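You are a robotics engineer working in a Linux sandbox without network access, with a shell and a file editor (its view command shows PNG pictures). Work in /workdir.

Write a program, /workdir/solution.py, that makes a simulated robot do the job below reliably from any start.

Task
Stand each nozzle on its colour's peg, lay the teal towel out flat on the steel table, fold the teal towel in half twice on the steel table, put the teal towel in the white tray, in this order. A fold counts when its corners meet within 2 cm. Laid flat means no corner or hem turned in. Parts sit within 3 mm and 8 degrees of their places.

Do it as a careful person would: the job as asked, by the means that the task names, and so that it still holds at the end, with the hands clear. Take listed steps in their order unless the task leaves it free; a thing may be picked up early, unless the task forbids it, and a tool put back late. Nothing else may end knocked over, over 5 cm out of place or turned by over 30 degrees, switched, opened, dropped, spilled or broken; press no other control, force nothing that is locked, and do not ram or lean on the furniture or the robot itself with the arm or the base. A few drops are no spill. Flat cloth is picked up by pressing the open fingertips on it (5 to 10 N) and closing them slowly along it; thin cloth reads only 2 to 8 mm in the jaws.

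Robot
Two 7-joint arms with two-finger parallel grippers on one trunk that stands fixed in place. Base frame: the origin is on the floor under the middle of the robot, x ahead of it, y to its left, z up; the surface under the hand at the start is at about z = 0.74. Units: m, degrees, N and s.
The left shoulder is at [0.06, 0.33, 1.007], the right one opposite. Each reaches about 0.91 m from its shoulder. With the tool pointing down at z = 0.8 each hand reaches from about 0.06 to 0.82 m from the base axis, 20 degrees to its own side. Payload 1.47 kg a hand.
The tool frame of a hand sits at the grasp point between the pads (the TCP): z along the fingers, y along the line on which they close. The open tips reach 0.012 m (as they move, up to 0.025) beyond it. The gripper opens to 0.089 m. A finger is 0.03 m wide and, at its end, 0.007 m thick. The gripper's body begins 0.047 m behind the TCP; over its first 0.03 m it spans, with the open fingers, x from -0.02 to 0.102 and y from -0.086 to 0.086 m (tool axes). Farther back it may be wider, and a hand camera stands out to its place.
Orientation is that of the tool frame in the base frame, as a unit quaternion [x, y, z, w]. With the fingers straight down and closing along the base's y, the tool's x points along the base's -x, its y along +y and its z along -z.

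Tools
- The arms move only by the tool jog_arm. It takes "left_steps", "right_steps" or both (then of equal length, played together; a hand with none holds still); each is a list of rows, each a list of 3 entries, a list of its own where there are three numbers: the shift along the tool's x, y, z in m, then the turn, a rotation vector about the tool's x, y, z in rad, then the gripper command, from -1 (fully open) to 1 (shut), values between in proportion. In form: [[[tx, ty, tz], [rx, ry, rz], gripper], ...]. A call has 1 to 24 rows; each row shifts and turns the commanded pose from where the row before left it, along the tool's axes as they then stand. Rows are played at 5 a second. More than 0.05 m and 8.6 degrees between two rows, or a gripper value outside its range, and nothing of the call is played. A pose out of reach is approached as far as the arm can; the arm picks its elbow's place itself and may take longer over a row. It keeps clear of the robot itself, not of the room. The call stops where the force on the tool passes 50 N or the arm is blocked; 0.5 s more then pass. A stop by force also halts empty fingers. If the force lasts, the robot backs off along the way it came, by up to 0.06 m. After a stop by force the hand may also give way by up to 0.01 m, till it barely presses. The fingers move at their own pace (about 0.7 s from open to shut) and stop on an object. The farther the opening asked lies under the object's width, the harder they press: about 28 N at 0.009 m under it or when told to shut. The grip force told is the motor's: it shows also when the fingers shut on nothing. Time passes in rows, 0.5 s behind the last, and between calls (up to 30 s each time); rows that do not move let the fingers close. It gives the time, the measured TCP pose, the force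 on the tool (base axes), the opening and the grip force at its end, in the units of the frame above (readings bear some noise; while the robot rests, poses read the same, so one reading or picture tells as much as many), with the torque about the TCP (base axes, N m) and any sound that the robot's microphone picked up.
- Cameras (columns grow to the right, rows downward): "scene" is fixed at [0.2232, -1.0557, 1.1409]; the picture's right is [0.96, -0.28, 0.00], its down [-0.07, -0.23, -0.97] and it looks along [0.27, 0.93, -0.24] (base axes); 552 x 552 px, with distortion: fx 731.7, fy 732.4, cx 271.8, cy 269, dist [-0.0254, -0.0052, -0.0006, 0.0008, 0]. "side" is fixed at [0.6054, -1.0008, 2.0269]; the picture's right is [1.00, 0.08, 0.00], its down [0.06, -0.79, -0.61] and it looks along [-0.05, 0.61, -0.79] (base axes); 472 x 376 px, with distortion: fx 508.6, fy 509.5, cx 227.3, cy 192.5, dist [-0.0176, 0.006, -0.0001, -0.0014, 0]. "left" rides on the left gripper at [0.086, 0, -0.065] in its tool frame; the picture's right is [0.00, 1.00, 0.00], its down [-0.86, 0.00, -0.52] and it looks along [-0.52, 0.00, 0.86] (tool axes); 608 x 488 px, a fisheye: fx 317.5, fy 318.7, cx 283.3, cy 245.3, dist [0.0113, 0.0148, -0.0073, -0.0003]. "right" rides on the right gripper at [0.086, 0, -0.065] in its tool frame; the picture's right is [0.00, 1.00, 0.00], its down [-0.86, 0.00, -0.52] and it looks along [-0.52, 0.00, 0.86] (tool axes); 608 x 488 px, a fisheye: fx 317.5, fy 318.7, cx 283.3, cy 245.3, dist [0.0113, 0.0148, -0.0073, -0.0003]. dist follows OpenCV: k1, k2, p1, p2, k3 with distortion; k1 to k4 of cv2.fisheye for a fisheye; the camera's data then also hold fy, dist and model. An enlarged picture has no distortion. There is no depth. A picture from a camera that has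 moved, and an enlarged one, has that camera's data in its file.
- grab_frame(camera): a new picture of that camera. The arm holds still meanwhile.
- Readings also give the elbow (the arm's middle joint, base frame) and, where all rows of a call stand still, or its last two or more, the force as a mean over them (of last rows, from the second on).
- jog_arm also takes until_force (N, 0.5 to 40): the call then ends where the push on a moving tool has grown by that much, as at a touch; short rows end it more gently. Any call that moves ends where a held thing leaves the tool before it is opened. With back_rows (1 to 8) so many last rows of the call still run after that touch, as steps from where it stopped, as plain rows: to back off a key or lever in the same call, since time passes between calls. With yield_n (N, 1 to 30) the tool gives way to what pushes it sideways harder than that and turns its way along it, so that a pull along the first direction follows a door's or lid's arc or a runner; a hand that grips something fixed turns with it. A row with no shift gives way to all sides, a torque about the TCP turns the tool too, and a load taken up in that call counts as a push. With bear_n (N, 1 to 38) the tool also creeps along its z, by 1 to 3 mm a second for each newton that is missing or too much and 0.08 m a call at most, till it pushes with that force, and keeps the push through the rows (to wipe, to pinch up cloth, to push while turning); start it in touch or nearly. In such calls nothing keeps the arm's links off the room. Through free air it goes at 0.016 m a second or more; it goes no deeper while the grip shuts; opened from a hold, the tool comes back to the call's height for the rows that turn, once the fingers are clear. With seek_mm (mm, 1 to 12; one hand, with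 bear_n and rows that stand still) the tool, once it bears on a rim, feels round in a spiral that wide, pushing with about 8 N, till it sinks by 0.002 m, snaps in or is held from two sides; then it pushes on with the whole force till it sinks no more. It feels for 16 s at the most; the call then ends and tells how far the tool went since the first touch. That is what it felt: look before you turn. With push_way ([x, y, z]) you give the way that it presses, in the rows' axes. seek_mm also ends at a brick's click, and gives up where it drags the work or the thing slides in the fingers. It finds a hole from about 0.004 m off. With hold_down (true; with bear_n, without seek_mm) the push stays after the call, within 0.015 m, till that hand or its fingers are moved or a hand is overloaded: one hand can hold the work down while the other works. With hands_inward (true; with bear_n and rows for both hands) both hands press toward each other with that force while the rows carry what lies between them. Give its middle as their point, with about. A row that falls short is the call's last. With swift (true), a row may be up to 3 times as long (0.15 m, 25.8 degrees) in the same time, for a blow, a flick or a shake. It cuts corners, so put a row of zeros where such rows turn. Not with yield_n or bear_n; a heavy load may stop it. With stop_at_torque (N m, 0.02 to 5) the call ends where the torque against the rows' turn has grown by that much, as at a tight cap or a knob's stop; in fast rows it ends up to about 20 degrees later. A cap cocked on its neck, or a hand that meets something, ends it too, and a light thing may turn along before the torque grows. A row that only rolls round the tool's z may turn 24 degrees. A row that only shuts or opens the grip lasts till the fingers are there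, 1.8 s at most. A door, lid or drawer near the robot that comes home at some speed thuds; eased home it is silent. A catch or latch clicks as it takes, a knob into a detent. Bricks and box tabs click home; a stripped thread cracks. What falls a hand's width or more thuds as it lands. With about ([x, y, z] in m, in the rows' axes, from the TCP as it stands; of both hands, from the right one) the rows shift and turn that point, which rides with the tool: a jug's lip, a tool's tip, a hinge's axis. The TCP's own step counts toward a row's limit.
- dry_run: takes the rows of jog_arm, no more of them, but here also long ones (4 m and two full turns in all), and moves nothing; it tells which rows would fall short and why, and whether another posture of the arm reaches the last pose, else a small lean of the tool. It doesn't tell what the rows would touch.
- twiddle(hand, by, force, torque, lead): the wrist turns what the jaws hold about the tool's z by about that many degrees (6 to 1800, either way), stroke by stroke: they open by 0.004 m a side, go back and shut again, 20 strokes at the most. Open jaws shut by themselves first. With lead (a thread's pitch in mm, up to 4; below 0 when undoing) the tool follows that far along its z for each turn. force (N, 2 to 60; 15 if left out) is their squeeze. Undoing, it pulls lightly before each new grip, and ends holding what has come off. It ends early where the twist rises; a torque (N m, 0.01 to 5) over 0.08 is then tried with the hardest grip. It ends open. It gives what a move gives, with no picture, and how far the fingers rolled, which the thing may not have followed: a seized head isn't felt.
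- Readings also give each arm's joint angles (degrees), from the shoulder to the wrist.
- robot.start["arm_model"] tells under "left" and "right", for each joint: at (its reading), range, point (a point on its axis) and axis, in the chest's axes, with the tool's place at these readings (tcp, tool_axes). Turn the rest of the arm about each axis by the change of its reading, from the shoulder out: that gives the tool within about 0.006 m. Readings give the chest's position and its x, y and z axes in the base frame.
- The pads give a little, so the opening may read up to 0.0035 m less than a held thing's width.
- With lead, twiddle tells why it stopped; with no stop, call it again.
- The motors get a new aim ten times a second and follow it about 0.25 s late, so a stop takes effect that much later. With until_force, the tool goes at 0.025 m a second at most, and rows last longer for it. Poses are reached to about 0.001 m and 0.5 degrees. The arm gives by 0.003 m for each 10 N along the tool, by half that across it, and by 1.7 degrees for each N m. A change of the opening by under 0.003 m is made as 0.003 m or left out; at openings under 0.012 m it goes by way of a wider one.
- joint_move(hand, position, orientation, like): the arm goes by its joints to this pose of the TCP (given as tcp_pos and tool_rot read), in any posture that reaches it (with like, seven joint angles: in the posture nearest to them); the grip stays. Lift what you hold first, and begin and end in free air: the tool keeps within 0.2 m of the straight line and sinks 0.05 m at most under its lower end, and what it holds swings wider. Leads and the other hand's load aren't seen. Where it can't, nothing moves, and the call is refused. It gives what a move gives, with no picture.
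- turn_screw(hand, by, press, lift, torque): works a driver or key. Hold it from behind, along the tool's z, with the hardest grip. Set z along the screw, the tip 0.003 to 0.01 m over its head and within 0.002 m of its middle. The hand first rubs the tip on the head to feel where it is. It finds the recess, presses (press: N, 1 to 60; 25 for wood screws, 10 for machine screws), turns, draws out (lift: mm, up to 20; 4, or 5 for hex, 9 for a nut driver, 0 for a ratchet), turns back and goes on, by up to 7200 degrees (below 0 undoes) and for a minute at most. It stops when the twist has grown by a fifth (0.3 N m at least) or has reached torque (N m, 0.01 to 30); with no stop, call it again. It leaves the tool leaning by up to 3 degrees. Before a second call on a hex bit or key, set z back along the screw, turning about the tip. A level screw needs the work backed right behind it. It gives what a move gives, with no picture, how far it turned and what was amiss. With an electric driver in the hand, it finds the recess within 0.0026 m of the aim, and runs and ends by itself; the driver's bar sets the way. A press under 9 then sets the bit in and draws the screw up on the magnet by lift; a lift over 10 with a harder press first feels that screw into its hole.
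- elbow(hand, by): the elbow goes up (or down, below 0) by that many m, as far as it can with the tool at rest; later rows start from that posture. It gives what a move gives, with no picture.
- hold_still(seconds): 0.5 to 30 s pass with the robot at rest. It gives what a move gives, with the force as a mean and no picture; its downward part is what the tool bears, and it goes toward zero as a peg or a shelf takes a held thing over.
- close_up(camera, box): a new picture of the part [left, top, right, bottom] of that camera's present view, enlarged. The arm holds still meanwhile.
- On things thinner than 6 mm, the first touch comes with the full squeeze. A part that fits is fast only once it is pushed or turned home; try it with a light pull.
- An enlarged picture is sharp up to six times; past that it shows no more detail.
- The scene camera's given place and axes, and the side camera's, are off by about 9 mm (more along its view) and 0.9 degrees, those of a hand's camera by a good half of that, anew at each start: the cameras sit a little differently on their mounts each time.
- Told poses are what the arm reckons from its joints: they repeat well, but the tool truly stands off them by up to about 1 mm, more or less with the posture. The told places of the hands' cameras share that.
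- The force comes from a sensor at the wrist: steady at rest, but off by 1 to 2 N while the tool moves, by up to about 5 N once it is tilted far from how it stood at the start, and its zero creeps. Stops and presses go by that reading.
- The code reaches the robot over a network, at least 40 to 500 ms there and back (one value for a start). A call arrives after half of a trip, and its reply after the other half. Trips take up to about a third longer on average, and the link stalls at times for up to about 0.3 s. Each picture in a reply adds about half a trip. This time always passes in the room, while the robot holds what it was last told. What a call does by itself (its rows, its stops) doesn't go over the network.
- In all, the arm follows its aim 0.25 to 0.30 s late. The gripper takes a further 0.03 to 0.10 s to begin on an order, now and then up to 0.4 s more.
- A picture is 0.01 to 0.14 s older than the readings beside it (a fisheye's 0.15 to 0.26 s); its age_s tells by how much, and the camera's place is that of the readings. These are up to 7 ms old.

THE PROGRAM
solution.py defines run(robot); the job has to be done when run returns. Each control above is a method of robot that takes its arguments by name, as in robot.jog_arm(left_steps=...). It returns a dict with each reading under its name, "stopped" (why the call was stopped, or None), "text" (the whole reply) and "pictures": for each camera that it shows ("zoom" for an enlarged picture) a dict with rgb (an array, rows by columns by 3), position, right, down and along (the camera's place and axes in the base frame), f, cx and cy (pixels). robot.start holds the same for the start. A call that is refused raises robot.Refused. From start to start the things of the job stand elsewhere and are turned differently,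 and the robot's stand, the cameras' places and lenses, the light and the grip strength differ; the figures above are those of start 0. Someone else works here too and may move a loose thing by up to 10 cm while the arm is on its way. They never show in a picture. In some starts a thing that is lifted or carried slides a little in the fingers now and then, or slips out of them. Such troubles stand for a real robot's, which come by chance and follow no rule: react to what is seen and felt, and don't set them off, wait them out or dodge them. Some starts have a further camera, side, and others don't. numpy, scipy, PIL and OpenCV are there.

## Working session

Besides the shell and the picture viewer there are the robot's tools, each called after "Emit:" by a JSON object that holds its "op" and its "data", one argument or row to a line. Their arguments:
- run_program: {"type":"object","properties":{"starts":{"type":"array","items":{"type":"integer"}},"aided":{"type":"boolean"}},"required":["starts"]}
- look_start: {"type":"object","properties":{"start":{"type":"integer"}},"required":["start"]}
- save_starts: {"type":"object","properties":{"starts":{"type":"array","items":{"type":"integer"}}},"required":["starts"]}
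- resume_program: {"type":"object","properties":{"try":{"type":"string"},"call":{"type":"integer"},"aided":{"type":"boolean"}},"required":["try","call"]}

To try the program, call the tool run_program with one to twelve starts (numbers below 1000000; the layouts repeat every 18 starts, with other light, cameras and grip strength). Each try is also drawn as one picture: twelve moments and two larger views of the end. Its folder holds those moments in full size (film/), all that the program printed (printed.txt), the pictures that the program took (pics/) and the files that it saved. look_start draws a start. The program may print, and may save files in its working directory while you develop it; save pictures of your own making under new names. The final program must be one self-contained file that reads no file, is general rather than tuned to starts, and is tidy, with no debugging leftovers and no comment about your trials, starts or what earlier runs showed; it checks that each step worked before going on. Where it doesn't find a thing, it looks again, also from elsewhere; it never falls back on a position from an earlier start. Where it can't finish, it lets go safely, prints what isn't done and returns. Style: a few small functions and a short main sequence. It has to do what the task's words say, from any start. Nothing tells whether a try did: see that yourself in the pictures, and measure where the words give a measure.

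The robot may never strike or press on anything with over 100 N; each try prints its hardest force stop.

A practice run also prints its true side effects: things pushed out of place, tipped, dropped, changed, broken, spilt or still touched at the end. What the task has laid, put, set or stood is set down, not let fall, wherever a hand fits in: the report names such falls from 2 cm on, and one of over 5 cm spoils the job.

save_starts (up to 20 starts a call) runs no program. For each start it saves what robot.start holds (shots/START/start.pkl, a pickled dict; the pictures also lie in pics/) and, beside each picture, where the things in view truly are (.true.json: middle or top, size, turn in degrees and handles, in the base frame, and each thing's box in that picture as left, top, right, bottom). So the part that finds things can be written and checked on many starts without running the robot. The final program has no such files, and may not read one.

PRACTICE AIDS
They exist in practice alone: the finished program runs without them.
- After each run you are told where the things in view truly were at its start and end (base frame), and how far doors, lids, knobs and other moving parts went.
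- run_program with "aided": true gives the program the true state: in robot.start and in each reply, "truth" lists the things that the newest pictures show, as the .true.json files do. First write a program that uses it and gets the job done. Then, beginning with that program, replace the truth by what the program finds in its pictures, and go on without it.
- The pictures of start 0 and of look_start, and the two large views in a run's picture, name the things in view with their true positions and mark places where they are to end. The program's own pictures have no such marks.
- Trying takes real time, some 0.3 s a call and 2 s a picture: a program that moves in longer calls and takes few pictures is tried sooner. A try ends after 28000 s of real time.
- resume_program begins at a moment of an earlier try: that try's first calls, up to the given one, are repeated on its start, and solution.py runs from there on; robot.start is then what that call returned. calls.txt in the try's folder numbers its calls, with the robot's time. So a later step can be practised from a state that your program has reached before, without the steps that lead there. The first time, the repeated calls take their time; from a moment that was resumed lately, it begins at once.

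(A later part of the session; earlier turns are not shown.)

```bash
cd /workdir && cat dev/p3_survey.py dev/p4_nozzles.py
```

```text
# ---------------------------------------------------------------- survey

def disc_centre(view, outline):
    points = view.on_plane(outline, DISC_Z)
    fit = least_squares(lambda p: distance(points, p[:2]) - p[2], [*points.mean(0), DISC_RADIUS],
                        loss="cauchy", f_scale=0.0004, x_scale=0.001)
    on_circle = np.mean(np.abs(fit.fun) < 0.0012)
    return fit.x[:2] if on_circle > 0.6 and abs(fit.x[2] - DISC_RADIUS) < 0.002 else None


def find_pegs(view):
    """The four discs, one of each colour, in an evenly spaced row; None if they are not all seen."""
    discs = [[centre for _, outline in view.blobs(colour, DISC_Z, 5e-4)
              if (centre := disc_centre(view, outline)) is not None] for colour in COLOURS]
    for row in itertools.product(*discs):
        row = np.array(row)
        steps = np.diff(row[np.argsort(row[:, np.ptp(row, axis=0).argmax()])], axis=0)
        if distance(steps, steps.mean(0)).max() < 0.005 and 0.04 < np.linalg.norm(steps.mean(0)) < 0.08:
            return row
    return None


def calibrate(rig, shots, pegs):
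    """Fit the hand cameras' mounting errors and the pegs' places to the discs seen in (hand, view) shots."""
    sightings = []
    for hand, view in shots:
        for index, colour in enumerate(COLOURS):
            for place, outline in view.blobs(colour, DISC_Z, 5e-4):
                if distance(place, pegs[index]) < 0.03 and (centre := disc_centre(view, outline)) is not None:
                    sightings.append((HANDS.index(hand), view.picture, index, view.project([*centre, DISC_Z])))

    def misfit(p):
        fixes, places = p[:12].reshape(2, 6), p[12:].reshape(4, 2)
        errors = [View(picture, fixes[hand]).on_plane(pixel, DISC_Z) - places[index]
                  for hand, picture, index, pixel in sightings]
        return np.r_[np.ravel(errors) / 0.0004, (fixes / np.repeat([0.004, 0.008], 3)).ravel(),
                     (places - pegs).ravel() / 0.03]

    fit = least_squares(misfit, np.r_[np.zeros(12), pegs.ravel()], loss="soft_l1", f_scale=2, x_scale=0.001)
    rig.fix = dict(zip(HANDS, fit.x[:12].reshape(2, 6)))
    note("calib", len(sightings), [s[0] for s in sightings].count(1), "rms mm", np.sqrt(np.mean(fit.fun[:-20] ** 2)) * 0.4, "fix", fit.x[:12] * 1000, "pegs", fit.x[12:])  #D
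    return fit.x[12:].reshape(4, 2)


def table_edge(view, start, outward):
    """How far from `start` the table ends in the direction `outward`: the sharpest long step into the dark."""
    reach = np.arange(0.06, 0.3, 0.002)
    along = np.linspace(-0.08, 0.08, 41)[:, None, None] * np.array([outward[1], -outward[0]])
    band = view.sample(view.balanced, start + reach[:, None] * outward + along, TABLE)
    level = np.log(band + 0.05)
    drop = np.median((level[:, :-4] - level[:, 4:]).max(-1) * (band[:, 4:].sum(-1) > 0), 0)
    first = np.argmax(drop > min(0.18, 0.7 * drop.max()))
    return reach[2:-2][first + drop[first:first + 5].argmax()]


class Bench:
    """The fixed things: the pegs, the table's front edge and the wall along its left edge."""

    def __init__(self, pegs, view):
        self.pegs = dict(zip(COLOURS, pegs))
        self.rack = pegs.mean(0)
        self.front = self.rack[0] - table_edge(view, self.rack, np.array([-1, 0]))
        self.wall = self.rack[1] + table_edge(view, self.rack + [0, 0.06], np.array([0, 1])) + 0.06 + WALL_GAP
        self.middle = pegs[:, 1].min() - 0.06 - LENGTH / 2      # of the place where the towel is to be spread
        self.tray_moved = np.zeros(2)                           # by the robot: along y, and its turn


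def turn_cameras_outward(rig):
    """The wrists start near a joint limit, where the elbows would swing wide: turn them before going anywhere."""
    ways = {}
    for hand in HANDS:
        yaw, goal = rig.aim[hand][3], 180 * SIDE[hand]
        ways[hand] = [rig.pose(hand, yaw=yaw + 0.22 * (goal - yaw)),
                      rig.pose(hand, HOME[hand][:3], yaw=yaw + 0.5 * (goal - yaw)), HOME[hand]]
    rig.move({hand: way[:1] for hand, way in ways.items()}, swift=True)
    rig.move({hand: way[1:] for hand, way in ways.items()}, swift=True)


def survey(rig):
    """Find the pegs, and calibrate both hand cameras on them from several sides."""
    shots = [(hand, View(rig.robot.start["pictures"][hand], rig.fix[hand])) for hand in HANDS]
    turn_cameras_outward(rig)
    pegs = find_pegs(shots[0][1])
    for place in ((0.42, 0.26, 1.0), (0.55, 0.28, 0.98), (0.45, 0.12, 1.0), (0.34, 0.28, 0.98)):
        if pegs is None:
            rig.go("left", place, lean=(20, 0))
            pegs = find_pegs(rig.look("left"))
    if pegs is None:
        raise Unfinished("the pegs were not found")
    x, y = pegs.mean(0)
    for hand, at, yaw, lean in (("left", (x, y - 0.06, 0.96), 90, (0, 0)),
                                ("left", (x + 0.01, y, 0.86), 180, (5, 0)),
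                                ("left", (x - 0.06, y, 0.98), 180, (12, 0))):
        rig.go(hand, at, yaw=yaw, lean=lean, swift=True)
        shots.append((hand, rig.look(hand)))
    overview = shots[-1][1].picture
    for at, yaw, lean in (((x - 0.06, y - 0.30, 0.98), -180, (20, 20)), ((x - 0.03, y - 0.26, 0.90), -260, (5, 15))):
        rig.go("right", at, yaw=yaw, lean=lean, swift=True)
        shots.append(("right", rig.look("right")))
    rig.move({"right": [HOME["right"]]}, swift=True)
    pegs = calibrate(rig, shots, pegs)
    bench = Bench(pegs, View(overview, rig.fix["left"]))
    rig.wall = bench.wall
    return bench


# ---------------------------------------------------------------- nozzles

UP = np.array([0.0, 0.0, 1.0])
GRIP_Z = TABLE + 0.042          # TCP height at which the fingertips hold a standing nozzle's body
NOZZLE_GAP = 0.046
Sighting = namedtuple("Sighting", "place misfit outline")       # the misfit is that of a standing nozzle
# Points on a hand's outline, in its tool frame: knuckles, camera, the box opposite it, wrist.
HAND_OUTLINE = np.array([[x, y, z] for x, half, z in ((-0.02, 0.07, -0.047), (0.02, 0.07, -0.047), (0.117, 0.02, -0.06),
                                                      (-0.062, 0.03, -0.085), (-0.05, 0.05, -0.17), (0.05, 0.05, -0.17),
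                                                      (-0.08, 0.08, -0.25), (0.08, 0.08, -0.25)) for y in (-half, half)])


def body_misfit(view, outline, middle, axis):
    """How far (pixels) a patch's hull lies from that of a nozzle's body, leaving out the end behind its neck."""
    across = unit(np.cross(axis, [0.3, 0.8, 0.1]))
    ring = BODY_RADIUS * heading(np.arange(0, 360, 10)) @ [across, np.cross(axis, across)]
    ends = middle + np.outer([-0.5, 0.5], axis) * BODY_LENGTH
    rims = view.project(np.vstack([ends[0] + ring, ends[1] + ring]))
    foot, neck = view.project(ends)
    ways = heading(bearing(neck - foot) + np.linspace(70, 290, 23)).T
    return (outline @ ways).max(0) + 0.3 - (rims @ ways).max(0)


def fit_standing(view, outline, base=TABLE):
    z = base + BODY_MIDDLE
    fit = least_squares(lambda p: body_misfit(view, outline, np.r_[p, z], UP), view.on_plane(outline.mean(0), z),
                        loss="soft_l1", f_scale=0.7, diff_step=1e-4)
    scale = distance(view.origin, np.r_[fit.x, z]) / view.focal[0]
    return fit.x, np.sqrt(np.mean(fit.fun ** 2)) * scale


def rod(place, radius, low, high):
    return [(*(place + radius * way), z) for way in heading(np.arange(0, 360, 15)) for z in (low, high)]


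def find_nozzle(view, bench, colour):
    """The nozzle of this colour where it is loose on the table; None if it is not seen there."""
    peg = bench.pegs[colour]
    without = rod(peg, DISC_RADIUS + 0.003, DISC_Z - 0.003, DISC_Z), rod(peg, 0.007, DISC_Z, DISC_Z + PEG_HEIGHT + 0.002)
    seen = [Sighting(*fit_standing(view, outline), outline)
            for place, outline in view.blobs(colour, TABLE + BODY_MIDDLE, 1.2e-4, without)
            if bench.front - 0.02 < place[0] < bench.front + 0.55 and bench.middle - 0.3 < place[1] < bench.wall + 0.01]
    note("   find", colour, [s[:2] for s in seen], (truth(colour) or {}).get("centre"))  #D
    return min((one for one in seen if one.misfit < 0.004), key=lambda one: one.misfit, default=None)


def peg_is_bare(view, bench, colour):
    disc = bench.pegs[colour] + np.arange(0.002, 0.015, 0.002)[:, None, None] * heading(np.arange(0, 360, 10))
    note("   bare", colour, view.sample(view.mask(colour), disc, DISC_Z).mean())  #D
    return view.sample(view.mask(colour), disc, DISC_Z).mean() > 0.87


def plan_grasp(bench, place, others, yaws=range(60, 271, 15), tilts=range(-32, 33, 8)):
    """The hand's (room, yaw, lean) that reaches a nozzle and keeps off its neighbours and the wall."""
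    plans = []
    obstacles = [(other, 0.014) for other in others] + [(peg, 0.011) for peg in bench.pegs.values()]
    for yaw, tilt in itertools.product(yaws, tilts):
        lean = tilt * heading(yaw)
        room = bench.wall - place[1] - attitude(yaw, lean).apply(HAND_OUTLINE)[:, 1].max()
        for other, radius in obstacles:
            offset = np.abs(heading(np.array([yaw, yaw + 90])) @ (other - place)) - [0.015, NOZZLE_GAP / 2 + 0.014]
            room = min(room, np.linalg.norm(np.maximum(offset, 0)) + min(offset.max(), 0) - radius)
        room -= 0.05 * (not reaches("left", (*place, GRIP_Z + 0.03), lean))
        plans.append((min(room, 0.015) - 1e-5 * abs(yaw - 180) - 2e-4 * abs(tilt), yaw, lean))
    return max(plans, key=lambda plan: plan[0])


def has_nozzle(rig):
    return rig.aim["left"][6] < 0.015 and 0.02 < rig.width("left") < 0.031


def shut_on_nozzle(rig):
    rig.move({"left": [rig.pose("left", gap=gap) for gap in (0.032, 0.012)]})
    note("  grip", rig.aim["left"], rig.width("left"), rig.force("left"))  #D
    return has_nozzle(rig)


def lift_nozzle(rig, place, z):
    """From the pose above it: go down around a nozzle, grip it and lift it over its neighbours."""
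    rig.go("left", (*place, z + 0.035))
    rig.go("left", z=z, until_force=6)
    return (rig.place("left")[2] < z + 0.006 and shut_on_nozzle(rig)
            and rig.go("left", z=z + 0.058, step=0.03) and has_nozzle(rig))


def release_nozzle(rig):
    rig.go("left", gap=max(0.034, min(rig.aim["left"][6], NOZZLE_GAP)))
    rig.go("left", z=GRIP_Z + 0.07)


def stand_up(rig, bench, place, axis, others):
    """Take a fallen nozzle to a clear spot, grip it anew with the hand leaning, and swing it upright."""
    room, yaw, lean = plan_grasp(bench, place, others, [yaw for yaw in axis % 180 + np.array([0, 180]) if 20 < yaw < 310], [0])
    lying_z = TABLE + TIPS + 0.003
    place = place - 0.007 * heading(yaw)                 # far enough off its middle to tell the foot by its width
    rig.go("left", (*place, GRIP_Z + 0.06), yaw=yaw, lean=lean, gap=NOZZLE_GAP, swift=True)
    note("  stand up", place, axis, room)  #D
    if room < -0.006 or not lift_nozzle(rig, place, lying_z):
        return
    tilts = (56, -32) if rig.width("left") > 0.025 else (-32, 56)
    x, y = min(bench.rack[0] + np.array([-0.09, 0.09]), key=lambda x: abs(x - 0.52)), bench.wall - 0.215

    def leaning(tilt, height, gap):
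        cos, sin = heading(tilt)
        return rig.pose("left", (x, y + 0.002 - TIPS * sin, TABLE + height + TIPS * cos), yaw=270, lean=(0, tilt), gap=gap)

    if not (rig.go("left", (x, y + 0.007), yaw=270) and has_nozzle(rig)):
        return
    rig.tuck_elbow([leaning(tilt, 0.03, 0) for way in ((0, tilts[0]), tilts) for tilt in np.linspace(*way, 8)])
    rig.go("left", z=lying_z + 0.01)
    rig.go("left", z=lying_z - 0.002, until_force=3)
    rig.go("left", gap=0.036)
    rig.move({"left": [leaning(tilt, 0.002 + 0.015 * abs(heading(tilt)[1]), 0.036) for tilt in np.linspace(0, tilts[0], 8)[1:]]})
    peek("scene")  #D
    if shut_on_nozzle(rig):
        rig.move({"left": [leaning(tilt, 0.034, 0.012) for tilt in np.linspace(*tilts, 7)]})
        rig.move({"left": [leaning(tilts[1], 0.014, 0.012)]}, until_force=3)
        peek("scene")  #D
    rig.go("left", gap=0.04)


def pick_nozzle(rig, bench, colour, place, others):
    """Look again from just above, since it may have been moved or knocked over meanwhile, then grip and lift it."""
    for _ in range(4):
        _, yaw, lean = plan_grasp(bench, place, others)
        rig.go("left", (*place, GRIP_Z + 0.06), yaw=yaw, lean=lean, gap=NOZZLE_GAP, swift=True)
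        seen = find_nozzle(rig.look("left"), bench, colour)
        if seen is None:
            return False
        moved, place = distance(seen.place, place), seen.place
        if moved < 0.008:
            break
    else:
        return False
    if seen.misfit > 0.0009:
        rig.go("left", (*(place - [0, 0.086]), GRIP_Z + 0.07), yaw=270, lean=(0, 0), swift=True)      # the camera over it
        view = rig.look("left")
        if (seen := find_nozzle(view, bench, colour)) is None:
            return False
        centre, size, turn = cv2.minAreaRect((view.on_plane(seen.outline, TABLE + 0.017) * 1000).astype(np.float32))
        centre, place = np.array(centre) / 1000, seen.place
        note("  above", centre, size, turn, truth(colour))  #D
        if view.sample(view.mask(colour), centre + 0.002 * heading(np.arange(0, 360, 45))[None], TABLE + 0.017).all():
            stand_up(rig, bench, centre, turn + 90 * (size[0] < size[1]), others)
            return False
        _, yaw, lean = plan_grasp(bench, place, others)
        rig.go("left", (*place, GRIP_Z + 0.06), yaw=yaw, lean=lean, swift=True)
    return lift_nozzle(rig, place, GRIP_Z)


def seat_nozzle(rig, peg):
    """Slide the held nozzle down its peg; one that will not go on is put back where it stood."""
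    seated, start = GRIP_Z + DISC_Z - TABLE, rig.aim["left"][:2]
    if not (rig.go("left", peg) and has_nozzle(rig)):
        return False
    rig.go("left", z=seated + PEG_HEIGHT + 0.008)
    rig.go("left", z=seated - 0.005, until_force=5)
    if has_nozzle(rig) and rig.place("left")[2] > seated + 0.004:
        note("  caught", rig.place("left")[2] - seated)  #D
        rig.play({"left": [rig.pose("left")]}, bear_n=8, seek_mm=7)
    note("  seat", rig.place("left"), rig.place("left")[2] - seated, rig.force("left"), rig.width("left"))  #D
    if has_nozzle(rig) and rig.place("left")[2] > seated + 0.02:
        rig.move({"left": [rig.pose("left", z=GRIP_Z + 0.065), rig.pose("left", start, GRIP_Z + 0.065)]})
        rig.go("left", z=GRIP_Z - 0.005, until_force=3)
        return False
    return has_nozzle(rig)


def look_at_rack(rig, bench, shift=(0, 0)):
    rig.go("left", (*(bench.rack + shift - [0.06, 0]), 0.98), yaw=180, lean=(12, 0), gap=OPEN, swift=True)
    return rig.look("left")


def find_loose(rig, bench, view, colours):
    """Where these nozzles are; for those that do not show in the view, the table is searched from elsewhere."""
    loose = {}
    for shift in (None, (0.12, -0.03), (0.08, -0.22), (-0.04, -0.12), (0.03, 0.05)):
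        view = look_at_rack(rig, bench, shift) if shift else view
        loose.update({colour: seen.place for colour in colours - set(loose) if (seen := find_nozzle(view, bench, colour))})
        if len(loose) == len(colours):
            break
    return loose


def place_nozzles(rig, bench):
    """Seat the nozzles, those with the most room first; gives the colours of the ones that are not seated."""
    seated, tries = set(), dict.fromkeys(COLOURS, 0)
    while True:
        view = look_at_rack(rig, bench)
        bare = {colour for colour in COLOURS if peg_is_bare(view, bench, colour)}
        seated -= bare
        loose = len(seated) < len(COLOURS) and find_loose(rig, bench, view, set(COLOURS) - seated)
        if not loose or min(tries[colour] for colour in loose) >= 7:
            return sorted(bare.union(loose or ()))
        others = {colour: [place for name, place in loose.items() if name != colour] for colour in loose}
        colour = max(loose, key=lambda name: (-tries[name], plan_grasp(bench, loose[name], others[name])[0]))
        tries[colour] += 1
        if pick_nozzle(rig, bench, colour, loose[colour], others[colour]) and seat_nozzle(rig, bench.pegs[colour]):
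            seated.add(colour)
        release_nozzle(rig)
```

```bash
cd /workdir && cat dev/p5_see.py dev/p6_cloth.py
```

```text
# ---------------------------------------------------------------- seeing the towel and the tray

CELL = 0.002
GRID = np.stack(np.meshgrid(np.arange(0.2, 1.1, CELL), np.arange(-0.7, 0.7, CELL), indexing="ij"), -1)
CLOTH_Z = TABLE + 0.002
Tip = namedtuple("Tip", "place inward flaw")
Hem = namedtuple("Hem", "left right inward flaw")


def look_down(rig, bench, shift):
    """Both cameras' views of the middle of the table."""
    x, y = bench.front + 0.10 + shift[0], bench.middle + shift[1]
    rig.move({hand: [rig.pose(hand, (x, y + 0.15 * side, 1.05), yaw=180 * side, lean=(20, -8 * side), gap=OPEN)]
              for hand, side in SIDE.items()}, swift=True)
    return [rig.look(hand) for hand in HANDS]


def cloth_in(view, points):
    return view.sample(view.mask("teal").astype(np.float32), points, CLOTH_Z) > 0.5


class Towel:
    """The towel's outline on the table top, as far as all views agree on it."""

    def __init__(self, views):
        self.views = views
        seen = np.all([cloth_in(view, GRID) for view in views], 0).astype(np.uint8)
        outlines = cv2.findContours(seen, cv2.RETR_EXTERNAL, cv2.CHAIN_APPROX_NONE)[0]
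        outline = max(outlines, key=cv2.contourArea, default=np.zeros((1, 1, 2), np.int32))
        self.mask = cv2.drawContours(np.zeros_like(seen), [outline], 0, 1, cv2.FILLED)
        self.outline = GRID[outline[:, 0, 1], outline[:, 0, 0]]
        self.area = self.mask.sum() * CELL ** 2
        centre, size, turn = cv2.minAreaRect((self.outline * 1000).astype(np.float32))
        self.centre, self.size = np.array(centre) / 1000, np.sort(size)[::-1] / 1000
        self.along = heading((turn + 90 * (size[0] < size[1])) % 180)       # the long side, pointing left
        self.across = np.array([self.along[1], -self.along[0]])             # the short side, pointing away

    def covers(self, points):
        cells = np.clip(np.round((points - GRID[0, 0]) / CELL).astype(int), 0, np.array(self.mask.shape) - 1)
        return self.mask[cells[..., 0], cells[..., 1]] > 0

    def tips(self):
        """The outline's points; the flaw (degrees) is small for a square corner between straight hems."""
        ring = ndimage.gaussian_filter1d(self.outline, 0.8, axis=0, mode="wrap")
        run = np.cumsum(distance(ring, np.roll(ring, 1, 0)))
        marks = np.arange(0, run[-1], CELL)
        ring = np.stack([np.interp(marks, run, part, period=run[-1]) for part in ring.T], 1) if len(marks) else ring
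        ahead, behind = (np.array([bearing(np.roll(ring, way * count, 0) - ring) for count in (6, 12, 20)]) for way in (-1, 1))
        angles = (behind - ahead) % 360
        sharpness = angles[:2].mean(0)
        tips = []
        for i in np.flatnonzero((sharpness == ndimage.minimum_filter1d(sharpness, 21, mode="wrap")) & (angles[1] < 135)):
            bends = sum(abs(wrapped(leg[0, i] - leg[2, i])) for leg in (ahead, behind))
            flaw = np.abs(angles[:, i] - [104, 97, 94]).mean() + 0.5 * bends
            tips.append(Tip(ring[i], heading(ahead[1, i] + angles[1, i] / 2), flaw))
        return tips

    def edge(self, point, inward):
        """Where the cloth begins on the way through a point near its outline."""
        line = point + np.arange(-0.012, 0.06, 0.001)[:, None] * inward
        return line[self.covers(line).argmax()]

    def boxed(self, left, far):
        """A point of the box around the outline; `left` and `far` run from -1 to 1."""
        return self.centre + self.size / 2 * (left, far) @ [self.along, self.across]

    def corner(self, left, far):
        """Where a corner of the whole towel belongs, going by its near hem, and the way there from the outline."""
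        place = self.boxed(0, -1) + (left * LENGTH / 2, (far > 0) * WIDTH) @ np.array([self.along, self.across])
        place = place + 0.003 * (left * self.along + (far > 0) * self.across)
        return place, place - self.outline[distance(self.outline, place).argmin()]

    def bluntness(self, fars=(1, -1)):
        """By how much the outline falls short of the whole towel's corners."""
        return [np.linalg.norm(self.corner(left, far)[1]) for far in fars for left in (1, -1)]

    def is_open(self):
        return self.area > 0.8 * LENGTH * WIDTH

    def hem_from(self, tip, way):
        """The long hem that leaves a corner to its left (`way` 1) or right (-1), if one lies free there."""
        offsets = self.outline - tip.place
        turns = wrapped(bearing(offsets) - bearing(tip.inward) - 45 * way)
        near = (np.abs(turns) < 20) & (np.abs(np.linalg.norm(offsets, axis=1) - 0.07) < 0.04)
        if tip.flaw > 35 or near.sum() < 20:
            return None
        along, outward = heading(bearing(tip.inward) + 45 * way + np.median(turns[near]) + np.array([0, 90 * way]))
        close = offsets[np.abs(offsets @ outward) < 0.04]
        along, outward = heading(bearing(close[(close @ (along + 0.8 * outward)).argmax()]) + np.array([0, 90 * way]))
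        length = (close @ along).max()
        ends = sorted([tip.place, tip.place + length * along], key=lambda end: -end[1])
        inside, outside = (self.covers(np.linspace(*ends, 20)[2:-2] + off * outward).mean() for off in (-0.02, 0.02))
        if 0.31 < length < LENGTH + 0.02 and inside > 0.9 and outside < 0.7:
            return Hem(*ends, -outward, tip.flaw + 200 * abs(length - LENGTH) + 20 * outside)
        return None

    def long_hems(self):
        if self.is_open():
            return [Hem(self.boxed(1, far), self.boxed(-1, far), -far * self.across, 1000 * max(self.bluntness([far])))
                    for far in (1, -1)]
        return [hem for tip in self.tips() for way in (1, -1) if (hem := self.hem_from(tip, way))]


class Tray:
    """The tray, found by the thin bright line of its rim."""

    def __init__(self, view):
        level = np.log(view.sample(view.balanced.mean(-1), GRID, RIM_Z) + 0.05)
        lines = np.minimum(cv2.morphologyEx(level, cv2.MORPH_TOPHAT, np.ones((5, 5), np.uint8)), 0.15)
        lines = cv2.GaussianBlur(lines - cv2.blur(lines, (9, 9)), (0, 0), 0.8)
        score, self.centre, self.turn = max((self.match(lines, turn) for turn in np.arange(-45, 46, 1.5)),
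                                            key=lambda match: match[0])
        self.found = score > 0.022
        self.score = score  #D

    @staticmethod
    def axes(turn):
        return heading(np.array([turn, turn + 90]))

    def match(self, lines, turn):
        corners = np.array([[1, 1], [1, -1], [-1, -1], [-1, 1]]) * TRAY / 2 @ self.axes(turn)
        cells = np.round((corners[:, ::-1] / CELL + 92) * 16).astype(np.int32)
        stencil = cv2.polylines(np.zeros((185, 185), np.uint8), [cells], True, 255, 1, cv2.LINE_AA, 4).astype(np.float32)
        scores = cv2.filter2D(lines, -1, stencil / stencil.sum(), borderType=cv2.BORDER_CONSTANT)
        return scores.max(), GRID[np.unravel_index(scores.argmax(), scores.shape)], turn

    def outside(self, points):
        """How far points lie outside the rim; below 0 inside it."""
        return (np.abs((points - self.centre) @ self.axes(self.turn).T) - TRAY / 2).max(-1)


# ---------------------------------------------------------------- handling cloth

TOUCH_Z = TABLE + TIPS          # TCP height at which the fingertips meet the table
# `closing` and `camera` are the bearings of the jaws' line and, roughly, of the side that the camera is to be on.
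# The hand moves by `drift` while the jaws close from `gap`. In a scoop it leans, to get under the cloth's edge.
Grip = namedtuple("Grip", "place closing camera gap drift scoop", defaults=(0, 0.04, np.zeros(2), False))


def grip_pose(rig, hand, grip, z):
    """The pose for a grip, leaning only about the jaws' line so that both fingertips stay level."""
    need = reaching_lean(hand, (*grip.place, TOUCH_Z))
    closing = grip.closing
    if need.any():
        closing = bearing(need) + 90 + np.clip(wrapped(closing - bearing(need) - 90, 180), -55, 55)
    yaws = SIDE[hand] * ((SIDE[hand] * (closing + 90) - 25) % 180 + np.array([25, 205]))
    yaw = max((yaw for yaw in yaws if abs(yaw) < 305), key=lambda yaw: -heading(yaw) @ heading(grip.camera))
    lean = heading(yaw) * (need @ need) / (need @ heading(yaw)) if need.any() else need
    lean = lean + 6 * grip.scoop * heading(grip.closing)
    return rig.pose(hand, grip.place - TIPS * np.sin(np.radians(lean)), z, yaw, lean, grip.gap)


def can_pinch(bench, tray, hand, grip):
    """Whether the hand reaches the place, with its fingertips on the table and clear of the rack and the tray's rim."""
    prints = grip.place + np.array(list(itertools.product((-1, 1), repeat=2))) * (grip.gap / 2 + 0.007, 0.015) @ Tray.axes(grip.closing)
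    outside = tray.outside(prints)
    return (prints[:, 0].min() > bench.front - 0.01 and np.linalg.norm(reaching_lean(hand, (*grip.place, TOUCH_Z))) < 22
            and (not tray.found or outside.min() > 0.005 or outside.max() < -0.005)
            and min(distance(prints, peg).min() for peg in bench.pegs.values()) > 0.037)


def holds(rig, hand):
    return rig.aim[hand][6] == 0 and rig.width(hand) > 0.0007


def still_there(rig, hand, towel, place):
    patch = place + np.stack(np.meshgrid(*[np.arange(-0.04, 0.041, CELL)] * 2), -1)
    changed = np.mean(cloth_in(rig.look(hand), patch) != towel.covers(patch))
    note("  changed", hand, changed)  #D
    return changed < 0.25


def pinch(rig, towel, grips):
    """Press the open fingertips on the cloth, close them along it and lift a little; tells whether all hold."""
    above = {hand: grip_pose(rig, hand, grip, TOUCH_Z + 0.09) for hand, grip in grips.items()}
    rig.move({hand: [pose] for hand, pose in above.items()}, swift=True)
    if not all(distance(rig.place(hand), above[hand][:3]) < 0.006 and still_there(rig, hand, towel, grip.place)
               for hand, grip in grips.items()):
        return False
    rig.move({hand: [rig.pose(hand, z=TOUCH_Z + 0.02)] for hand in grips})
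    rig.move({hand: [rig.pose(hand, z=TOUCH_Z - 0.003)] for hand in grips}, until_force=12)
    note("  press", [(rig.aim[hand].round(3), rig.force(hand)[2]) for hand in grips])  #D
    if all(rig.place(hand)[2] < TOUCH_Z + 0.016 for hand in grips):
        rig.move({hand: [rig.pose(hand, rig.aim[hand][:2] + share * grip.drift, rig.aim[hand][2] - 0.001 * share, gap=(1 - share) * grip.gap)
                         for share in (*np.linspace(0, 1, 8)[1:], 1)] for hand, grip in grips.items()})
        note("  closed", [(rig.width(hand), rig.force(hand)) for hand in grips])  #D
        rig.move({hand: [rig.pose(hand, z=rig.aim[hand][2] + 0.02)] for hand in grips}, step=0.01)
        note("  lifted", [rig.width(hand) for hand in grips])  #D
        zoom(grips)  #D
        if all(holds(rig, hand) for hand in grips):
            return True
    let_go(rig, grips)
    return False


def let_go(rig, hands, gap=0.035):
    rig.move({hand: [rig.pose(hand, gap=gap)] for hand in hands})
    rig.move({hand: [rig.pose(hand, z=max(rig.aim[hand][2] + 0.03, TOUCH_Z + 0.09))] for hand in hands})


def park(rig, bench, hand):
    rig.move({hand: [rig.pose(hand, (0.38, bench.middle + 0.37 * SIDE[hand], 1.08), yaw=180 * SIDE[hand], lean=(0, 0))]},
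             swift=True)


def span_of(rig):
    return distance(rig.place("left"), rig.place("right"))


def carry(rig, span, y, stations, yaws=None, **options):
    """Move both hands abreast, `span` apart about y, through (x, height) stations; tells whether both still hold."""
    rig.move({hand: [rig.reaching(hand, (x, y + SIDE[hand] * span / 2, TOUCH_Z + height), yaw=yaws and yaws[hand])
                     for x, height in stations] for hand in HANDS}, **options)
    return all(holds(rig, hand) for hand in HANDS)


def trail(rig, bench, hand, yaw=None):
    """Hang the towel from one pinch and draw it across the table, so that its farthest corner trails behind."""
    side = SIDE[hand]
    rig.move({OTHER[hand]: [rig.pose(OTHER[hand], z=max(rig.aim[OTHER[hand]][2], 0.9), gap=OPEN)]})
    park(rig, bench, OTHER[hand])
    start = np.array([bench.front + 0.13, np.clip(-0.15 * side, bench.middle - 0.15, bench.middle + 0.15), TOUCH_Z + 0.47])
    rig.move({hand: [rig.pose(hand, z=max(rig.aim[hand][2], TOUCH_Z + 0.15)), rig.reaching(hand, start, yaw=yaw)]})
    hang("hung", rig, hand)  #D
    if holds(rig, hand) and VARIANT["shake"]:
        rest, swung = rig.pose(hand), rig.pose(hand, start + [-0.03, 0.12 * side, 0.03])
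        rig.play({hand: [swung, swung, rest, rest] * 2 + [swung, rest] * 3 + [rest] * 4}, swift=True)
        hang("shaken", rig, hand)  #D
    rig.move({hand: [rig.reaching(hand, start + (x, y * side, z)) for x, y, z in ((0.05, 0.15, -0.12), (0.13, 0.4, -0.24))]})


def put_down(rig, bench, hand):
    """End a trail: lower the pinch to the table and let go of it."""
    rig.move({hand: [rig.reaching(hand, (bench.front + 0.28, bench.middle + 0.17 * SIDE[hand], TOUCH_Z + 0.02))]})
    let_go(rig, [hand])
    park(rig, bench, hand)


def set_down(rig, bench):
    """Bring whatever cloth is still held down onto the middle of the table, and let go of it."""
    hands = [hand for hand in HANDS if holds(rig, hand)]
    if len(hands) == 2:
        carry(rig, min(span_of(rig), 0.3), bench.middle, [(bench.front + 0.2, 0.01)])
    elif hands:
        trail(rig, bench, hands[0])
        put_down(rig, bench, hands[0])
    let_go(rig, HANDS)


# ---------------------------------------------------------------- the tray

def look_at_tray(rig, bench):
    for x, y in ((0.11, -0.27), (0.16, -0.17), (0.05, -0.33)):
        rig.go("right", (bench.front + x, bench.middle + y, 1.04), yaw=-180, lean=(20, 0), gap=OPEN, swift=True)
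        view = rig.look("right")
        tray = Tray(view)
        note("tray", tray.score, tray.centre, tray.turn, truth("tray"))  #D
        if tray.found:
            return tray, view
    raise Unfinished("the tray was not found")


def slide_tray(rig, bench, tray, shift, turn):
    """Take the tray by the middle of its left rim, slide it along y and turn it."""
    start, end = (tray.centre + [0, y] + TRAY[1] / 2 * heading(tray.turn + angle + 90) for y, angle in ((0, 0), (shift, turn)))
    z = TOUCH_Z + 0.01
    rig.move({"right": [grip_pose(rig, "right", Grip(start, tray.turn + 90, gap=0.026), z + 0.07)]}, swift=True)
    rig.go("right", z=z + 0.022)
    if rig.go("right", z=z, until_force=5) and rig.go("right", gap=0) and holds(rig, "right"):
        rig.go("right", end, yaw=rig.aim["right"][3] + turn, until_force=8)
        bench.tray_moved += np.array([shift, turn]) * min(1, distance(start, rig.place("right")[:2]) / distance(start, end))
    note("  rim", rig.width("right"), rig.force("right"), bench.tray_moved)  #D
    let_go(rig, ["right"], 0.026)


def tray_overlap(bench, tray):
    """How far the tray reaches into the place where the towel is to be spread."""
    return tray.centre[1] + TRAY / 2 @ np.abs(Tray.axes(tray.turn)[:, 1]) - (bench.middle - LENGTH / 2 - 0.04)


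def make_room(rig, bench):
    for _ in range(4):
        tray, _ = look_at_tray(rig, bench)
        if tray_overlap(bench, tray) < 0.015:
            return
        park(rig, bench, "left")
        slide_tray(rig, bench, tray, min(bench.middle - LENGTH / 2 - 0.04 - TRAY[1] / 2 - tray.centre[1], -0.002), -tray.turn)


def put_tray_back(rig, bench, towel):
    """Undo the robot's own moves of the tray, as far as the towel leaves room."""
    for _ in range(3):
        tray, _ = look_at_tray(rig, bench)
        shift = min(-bench.tray_moved[0], tray.outside(towel.outline).min() - 0.045)
        if shift < 0.012:
            return
        slide_tray(rig, bench, tray, shift, -bench.tray_moved[1])
```

```bash
cd /workdir && cat dev/p7_spread.py dev/p8_fold.py dev/p9_main.py
```

```text
# ---------------------------------------------------------------- spreading the towel

# (x from the table's front edge, height): the edge strokes the trailing cloth smooth as it is drawn up over it.
LAYING = ((-0.04, 0.33), (-0.04, 0.13), (0.05, 0.09), (0.2, 0.07), (0.26, 0.03), (0.275, 0.008))


def tip_grip(tip, way):
    """A pleat just inside a corner, closing along the hem on one side of it (`way` 1 or -1)."""
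    return Grip(tip.place + 0.03 * heading(bearing(tip.inward) + 12 * way), bearing(tip.inward) + 45 * way, bearing(-tip.inward))


def pinch_tip(rig, towel, hand, tip, way):
    """Pinch a corner; gives the yaw at which the cloth leaves the jaws toward the other hand, or None."""
    if not pinch(rig, towel, {hand: tip_grip(tip, way)}):
        return None
    yaw = SIDE[hand] * (rig.aim[hand][3] - bearing(tip.inward)) - 90
    return SIDE[hand] * np.clip(wrapped(yaw - 165) + 165, 60, 280)


def first_tip(bench, tray, towel, tried):
    """What looks most like a corner, or else the cloth's middle: (hand, tip, way)."""
    depth = ndimage.distance_transform_edt(towel.mask * (GRID[..., 0] > bench.front))
    middle = Tip(GRID[np.unravel_index(depth.argmax(), depth.shape)] - [0.03, 0], heading(0), 60)
    options = [(tip.flaw + 30 * distance(tip.place, SHOULDER[hand][:2]) + 25 * sum(distance(p, tip.place) < 0.03 for p in tried)
                + way * (-1) ** len(tried), hand, tip, way) for tip in [*towel.tips(), middle] for hand in HANDS for way in (1, -1)
               if can_pinch(bench, tray, hand, tip_grip(tip, way))]
    if not options:
        raise Unfinished("no part of the towel is within reach")
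    return min(options, key=lambda option: option[0])[1:]


def take_trailing_tip(rig, bench, tray, hand):
    """Pinch the corner that trails behind the other hand; gives the yaw as pinch_tip does, or None."""
    anchor = rig.place(OTHER[hand])[:2]
    for way in (1, -1, 1):
        rig.go(hand, (bench.front + 0.05, bench.middle + 0.12 * SIDE[hand], 1.02), yaw=180 * SIDE[hand], lean=(20, 0),
               gap=OPEN, swift=True)
        towel = Towel([rig.look(hand)])
        tips = [tip for tip in towel.tips() if can_pinch(bench, tray, hand, tip_grip(tip, way))
                and SIDE[hand] * (tip.place[1] - anchor[1]) > 0.1]
        tip = max(tips, key=lambda tip: distance(tip.place, anchor) - 0.0007 * tip.flaw, default=None)
        plan_image("next", towel, bench, [tip.place] if tip else [])  #D
        note("next", hand, tip, tip and distance(tip.place, anchor), tip and true_index(tip.place))  #D
        if tip is None or not holds(rig, OTHER[hand]) or distance(tip_grip(tip, way).place, anchor) < 0.16:
            return None
        if yaw := pinch_tip(rig, towel, hand, tip, way):
            return yaw
    return None


def stretch_and_lay(rig, bench, yaws, slack, least=0):
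    """Lift the towel by both pinches, draw it taut and lay it down; tells whether both hands kept hold."""
    station = [(bench.front + 0.12, 0.33)]
    rig.move({hand: [rig.pose(hand, z=max(rig.aim[hand][2], TOUCH_Z + 0.08))] for hand in HANDS})
    if carry(rig, max(least - 0.02, 0.22), bench.middle, station, yaws) and carry(rig, 0.46, bench.middle, station, until_force=2.5):
        note("taut", span_of(rig), least, rig.force("left"), rig.force("right"), rig.width("left"), rig.width("right"))  #D
        span, stations = max(span_of(rig), least) - slack, [(bench.front + x, height) for x, height in LAYING]
        if carry(rig, span, bench.middle, stations[:2]) and carry(rig, span, bench.middle, stations[2:-1], step=0.03):
            if carry(rig, span - 2 * VARIANT["in"], bench.middle, stations[-1:], step=0.012):
                return True
    note("LOST", span_of(rig), rig.width("left"), rig.width("right"))  #D
    set_down(rig, bench)
    return False


def lay_by_diagonal(rig, bench, tray, towel, tried):
    """Take a corner and the one that trails behind it; laid down by these two, the towel shows a long hem."""
    first, tip, way = first_tip(bench, tray, towel, tried)
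    note("first", first, tip, true_index(tip.place))  #D
    tried.append(tip.place)
    park(rig, bench, OTHER[first])
    yaws = {first: pinch_tip(rig, towel, first, tip, way)}
    if not yaws[first]:
        return
    trail(rig, bench, first, yaws[first])
    yaws[OTHER[first]] = holds(rig, first) and take_trailing_tip(rig, bench, tray, OTHER[first])
    VARIANT["in"] = 0  #D
    if not yaws[OTHER[first]]:
        park(rig, bench, OTHER[first])
        put_down(rig, bench, first)
    elif stretch_and_lay(rig, bench, yaws, 0.02):
        let_go(rig, HANDS)


def hem_grips(bench, tray, towel, hem):
    """A pleat at each end of a long hem, as near as the hands can get; None if they cannot take it."""
    along, grips = unit(hem.left - hem.right), {}
    for hand, end in zip(HANDS, (hem.left, hem.right)):
        inward = -SIDE[hand] * along
        side = towel.edge(end + 0.018 * hem.inward, inward) - 0.018 * hem.inward
        options = (Grip(towel.edge(side + inset * inward, hem.inward) + 0.014 * hem.inward, bearing(along), drift=0.02 * inward)
                   for inset in (VARIANT["inset"], 0.045, 0.06))
        grips[hand] = next((grip for grip in options if can_pinch(bench, tray, hand, grip)), None)
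    return grips if all(grips.values()) and abs(bearing(along) - 90) < 50 else None


def lay_by_hem(rig, bench, towel, grips):
    """Lift the towel by a long hem, lay it down with the other hem trailing and stroke the pleats out."""
    if not pinch(rig, towel, grips):
        return
    turn = 90 - bearing(grips["right"].drift)
    yaws = {hand: SIDE[hand] * np.clip(SIDE[hand] * (rig.aim[hand][3] + turn), 30, 305) for hand in HANDS}
    if not stretch_and_lay(rig, bench, yaws, 0.008, span_of(rig)):
        return
    zoom(HANDS)  #D
    strokes = {}
    for hand, grip in grips.items():
        start = rig.aim[hand][:2] + TIPS * np.sin(np.radians(rig.aim[hand][4:6]))
        strokes[hand] = [grip_pose(rig, hand, Grip(start + [0, SIDE[hand] * travel], 90, gap=gap), TOUCH_Z - 0.002)
                         for travel, gap in [(0, 0), *np.linspace((VARIANT["in"], 0), (VARIANT["in"] + 0.024, grip.gap), 6)]]
    rig.move(strokes)
    let_go(rig, HANDS, grips["left"].gap)


def plough_pose(rig, hand, start, way, gap, height):
    """The jaws open by `gap` along `way`, with the rear fingertip at `start` and both this high over the table."""
    tips = TIPS - 0.059 + np.sqrt(0.059 ** 2 - (gap / 2 - 0.0075) ** 2)
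    return grip_pose(rig, hand, Grip(start + gap / 2 * way, bearing(way), gap=gap), TABLE + tips + height)


def plough(rig, bench, tray, towel, far):
    """Push out what lies turned over on top at a hem's corners: one finger pins the cloth while the other opens."""
    strokes = {}
    for hand, side in SIDE.items():
        place, lack = towel.corner(side, far)
        way, depth = unit(lack), np.linalg.norm(lack)
        sideways = -side * towel.along - far * towel.across
        start = place - 2 * lack - 0.012 * way + 0.012 * (sideways - (sideways @ way) * way)
        gap = min(2 * depth + 0.025, 0.085)
        while gap > 0.03 and not can_pinch(bench, tray, hand, Grip(start + gap / 2 * way, bearing(way), gap=gap)):
            gap -= 0.005
        if 0.014 < depth < 0.055 and gap > 0.03:
            strokes[hand] = start, way, gap
    note("plough", far, strokes)  #D
    if strokes:
        for height, options in ((0.07, {"swift": True}), (0.02, {}), (-0.003, {"step": 0.006})):
            rig.move({hand: [plough_pose(rig, hand, start, way, 0, height)] for hand, (start, way, _) in strokes.items()}, **options)
        rig.move({hand: [plough_pose(rig, hand, start, way, share * gap, -0.003) for share in np.linspace(0.1, 1, 10)]
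                  for hand, (start, way, gap) in strokes.items()})
        rig.move({hand: [rig.pose(hand, z=TOUCH_Z + 0.08)] for hand in strokes})
    return bool(strokes)


def lies_flat(bench, tray, towel, slack):
    """Whether the towel shows its whole size and four corners, on the bare table."""
    return (np.abs(towel.size - [LENGTH, WIDTH]).max() < slack and max(towel.bluntness()) < slack
            and towel.area > 0.94 * towel.size.prod() and towel.along[1] > 0.8 and towel.outline[:, 0].min() > bench.front - 0.005
            and min(distance(towel.outline, peg).min() for peg in bench.pegs.values()) > 0.024
            and (not tray.found or tray.outside(towel.outline).min() > 0))


def find_towel(rig, bench):
    """The towel and the tray as both hands see them; where they see no cloth, they look from elsewhere."""
    for shift in ((0, 0), (0.12, 0), (0, 0.1), (0, -0.12)):
        views = look_down(rig, bench, shift)
        towel = Towel(views)
        if towel.area > 0.005:
            return towel, Tray(views[1])
    raise Unfinished("the towel was not found on the table")


def spread(rig, bench, fold_side=0):
    """Lay the towel flat; `fold_side` is its side (1 far, -1 near) that is known to be a fold rather than a hem."""
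    tried, hem_lays, ploughs = [], 0, 0
    for _ in range(16):
        towel, tray = find_towel(rig, bench)
        report("spread", towel, bench)  #D
        flat = lies_flat(bench, tray, towel, 0.0145)
        if flat and VARIANT["lays"] >= 3 or _ROB.last["clock"] > 520:  #D
            return towel
        if tray.found and tray_overlap(bench, tray) > 0.03 and tray.outside(towel.outline).min() > 0.01:
            make_room(rig, bench)
            continue
        if towel.is_open() and ploughs < 2 and any([plough(rig, bench, tray, towel, far) for far in (1, -1)]):
            ploughs += 1
            continue
        if towel.is_open():
            fold_side = 1 if max(towel.bluntness([1])) > 0.0145 else -1
        VARIANT["lays"] += towel.is_open()  #D
        VARIANT["in"], VARIANT["inset"] = (0, 0.012)[(VARIANT["lays"] + VARIANT["seed"]) % 2], (0.026, 0.032)[VARIANT["seed"] // 2 % 2]  #D
        options = [(hem.flaw, grips, hem) for hem in towel.long_hems()
                   if np.sign(hem.inward[0]) != -fold_side and (grips := hem_grips(bench, tray, towel, hem))]
        if options and (hem_lays < 2 or towel.is_open()):
            _, grips, hem = min(options, key=lambda option: option[0])
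            note("hem", -int(np.sign(hem.inward[0])), [true_index(g.place) for g in grips.values()], VARIANT["in"], VARIANT["inset"], int(hem.flaw))  #D
            lay_by_hem(rig, bench, towel, grips)
            hem_lays += 1
        else:
            lay_by_diagonal(rig, bench, tray, towel, tried)
            hem_lays = 0
        fold_side, ploughs = 1, 0
    return towel  #D
    raise Unfinished("the towel could not be laid flat")


# ---------------------------------------------------------------- folding
# A fold is made by lifting the towel at its middle, so that both halves hang, and drawing it down onto the table.

def ridge_track(rig, hand, start, way, yaw, stations):
    """Poses that draw a pinched ridge along `way`, through (travel, height, lean of the hand ahead) stations."""
    points = [(*(start + travel * way), TOUCH_Z + height) for travel, height, _ in stations]
    return [rig.pose(hand, point, yaw=yaw, lean=reaching_lean(hand, point) - tilt * way)
            for point, (_, _, tilt) in zip(points, stations)]


def fold_along(rig, bench, starts, way, yaw, stations):
    """Lift the pinched ridge, take it to {hand: start}, draw it down there and let go of it."""
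    tracks = {hand: ridge_track(rig, hand, start, way, yaw * SIDE[hand], stations) for hand, start in starts.items()}
    rig.move({hand: [rig.pose(hand, z=track[0][2]), track[0]] for hand, track in tracks.items()}, step=0.03)
    if all(holds(rig, hand) for hand in starts):
        rig.move({hand: track[1:] for hand, track in tracks.items()}, step=0.02)
    if not all(holds(rig, hand) for hand in starts):
        return set_down(rig, bench)
    rig.move({hand: [rig.pose(hand, gap=0.017)] for hand in starts})
    rig.move({hand: [rig.pose(hand, rig.aim[hand][:2] + 0.022 * way, TOUCH_Z + height) for height in (0.04, 0.09)]
              for hand in starts}, step=0.025)


def fold_lengthwise(rig, bench, tray, towel):
    """Bring the long hems together, with the fold toward the robot."""
    grips = {}
    for hand, side in SIDE.items():
        middle = np.mean([towel.edge(towel.boxed(0.75 * side, far), -far * towel.across) for far in (1, -1)], 0)
        end = towel.edge(middle + 0.125 * side * towel.size[0] * towel.along, -side * towel.along)
        options = (Grip(end - inset * side * towel.along, bearing(towel.across), 90 * side) for inset in (0.022, 0.04, 0.06))
        grips[hand] = next((grip for grip in options if can_pinch(bench, tray, hand, grip)), None)
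    if all(grips.values()) and pinch(rig, towel, grips):
        x, half = max(0.53, bench.front + 0.06) + 0.185, span_of(rig) / 2
        fold_along(rig, bench, {hand: np.array([x, bench.middle + side * half]) for hand, side in SIDE.items()}, heading(180), 270,
                   [(0, 0.135, 0), (0.01, 0.12, 5), (0.09, 0.085, 14), (0.17, 0.03, 18), (0.185, 0.014, 20)])


def fold_across(rig, bench, tray, towel):
    """Bring the strip's ends together, with the fold toward the tray."""
    middle = np.mean([towel.edge(towel.boxed(side, 0.5), -side * towel.along) for side in (1, -1)], 0)
    place = middle - (towel.size[1] / 4 - VARIANT["offset"]) * towel.across      # toward the open side: the inner layer stays in
    park(rig, bench, "left")
    if pinch(rig, towel, {"right": Grip(place, bearing(towel.along))}):
        fold_along(rig, bench, {"right": np.array([bench.front + 0.18, bench.middle + 0.185])}, heading(-90), 180,
                   [(0, 0.18, 0), (0.09, 0.15, 5), (0.18, 0.11, 15), (0.26, 0.04, 30), (0.29, 0.014, 35)])


def measures(towel, length, width, slack):
    return np.abs(towel.size - [length, width]).max() < slack and towel.area > 0.88 * towel.size.prod()


def fold_twice(rig, bench, towel):
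    """Fold the flat towel, checking its outline after each fold; gives the packet, or None if a fold went wrong."""
    tray = Tray(towel.views[1])
    for fold, before, after in ((fold_lengthwise, (LENGTH, WIDTH), (LENGTH, WIDTH / 2)),
                                (fold_across, (LENGTH, WIDTH / 2), (LENGTH / 2, WIDTH / 2))):
        for _ in range(3):
            fold(rig, bench, tray, towel)
            towel, tray = find_towel(rig, bench)
            report("fold1" if fold is fold_lengthwise else "fold2", towel, bench)  #D
            if not measures(towel, *before, 0.02):
                break
        if not measures(towel, *after, VARIANT["slack"]):
            return None
    return towel


def draw_into_tray(rig, bench, tray, towel):
    """Scoop up the packet's fold and draw the packet low over the rim, so that its layers stay stacked."""
    grip = Grip(towel.edge(towel.boxed(-1, 0), towel.along) + 0.012 * towel.along, bearing(towel.along),
                drift=0.02 * towel.along, scoop=True)
    if not (can_pinch(bench, tray, "right", grip) and pinch(rig, towel, {"right": grip})):
        return
    way, end = heading(tray.turn - 90), min(towel.size[0] / 2, 0.103) - 0.018
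    begin = min((grip.place - tray.centre) @ way + 0.02, end)
    rig.go("right", z=TOUCH_Z + 0.05, step=0.02)
    stations = [(max(begin, -0.08), 0.06, 10), (max(begin, end - 0.03), 0.045, 15), (end, 0.018, 15)]
    for pose in ridge_track(rig, "right", tray.centre, way, tray.turn - 180, stations):
        if holds(rig, "right"):
            rig.move({"right": [pose]}, step=0.017)
    let_go(rig, ["right"], 0.018)


def put_in_tray(rig, bench, towel):
    park(rig, bench, "left")
    put_tray_back(rig, bench, towel)
    for attempt in range(5):
        tray, view = look_at_tray(rig, bench)
        if attempt:
            towel = Towel([view])
            report("end", towel, bench)  #D
        if tray.outside(towel.outline).max() < 0.004 + 0.002 * attempt:
            return towel
        if tray.outside(towel.centre) > 0:
            towel, _ = find_towel(rig, bench)
            park(rig, bench, "left")
        draw_into_tray(rig, bench, tray, towel)
    raise Unfinished("the towel could not be brought wholly into the tray")


# ---------------------------------------------------------------- the job

def spread_and_fold(rig, bench):
    """Lay the towel flat and fold it; one that comes out askew is spread and folded anew."""
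    make_room(rig, bench)
    for attempt in range(1):
        if packet := fold_twice(rig, bench, spread(rig, bench, fold_side=-bool(attempt))):
            return packet
    raise Unfinished("the towel could not be folded neatly")


def withdraw(rig, bench):
    """Put down whatever is held, and take the hands clear."""
    if bench and any(holds(rig, hand) for hand in HANDS):
        set_down(rig, bench)
    let_go(rig, HANDS)
    rig.move({hand: [HOME[hand]] for hand in HANDS}, swift=True)


def run(robot):
    choose_variant(robot)  #D
    rig, bench = Rig(robot), None
    to_do = ["nozzles on their pegs", "towel laid flat and folded twice", "towel in the tray"]
    try:
        bench = survey(rig)
        if left_over := place_nozzles(rig, bench):
            raise Unfinished("these nozzles are not seated: " + ", ".join(left_over))
        to_do.pop(0)
        packet = spread_and_fold(rig, bench)
        to_do.pop(0)
        put_in_tray(rig, bench, packet)
        to_do.pop(0)
    except (Unfinished, robot.Refused) as reason:
        print(f"Stopped, as {reason}. Not done: {'; '.join(to_do)}.")
    withdraw(rig, bench)
    if not to_do:
        print("Done.")
```

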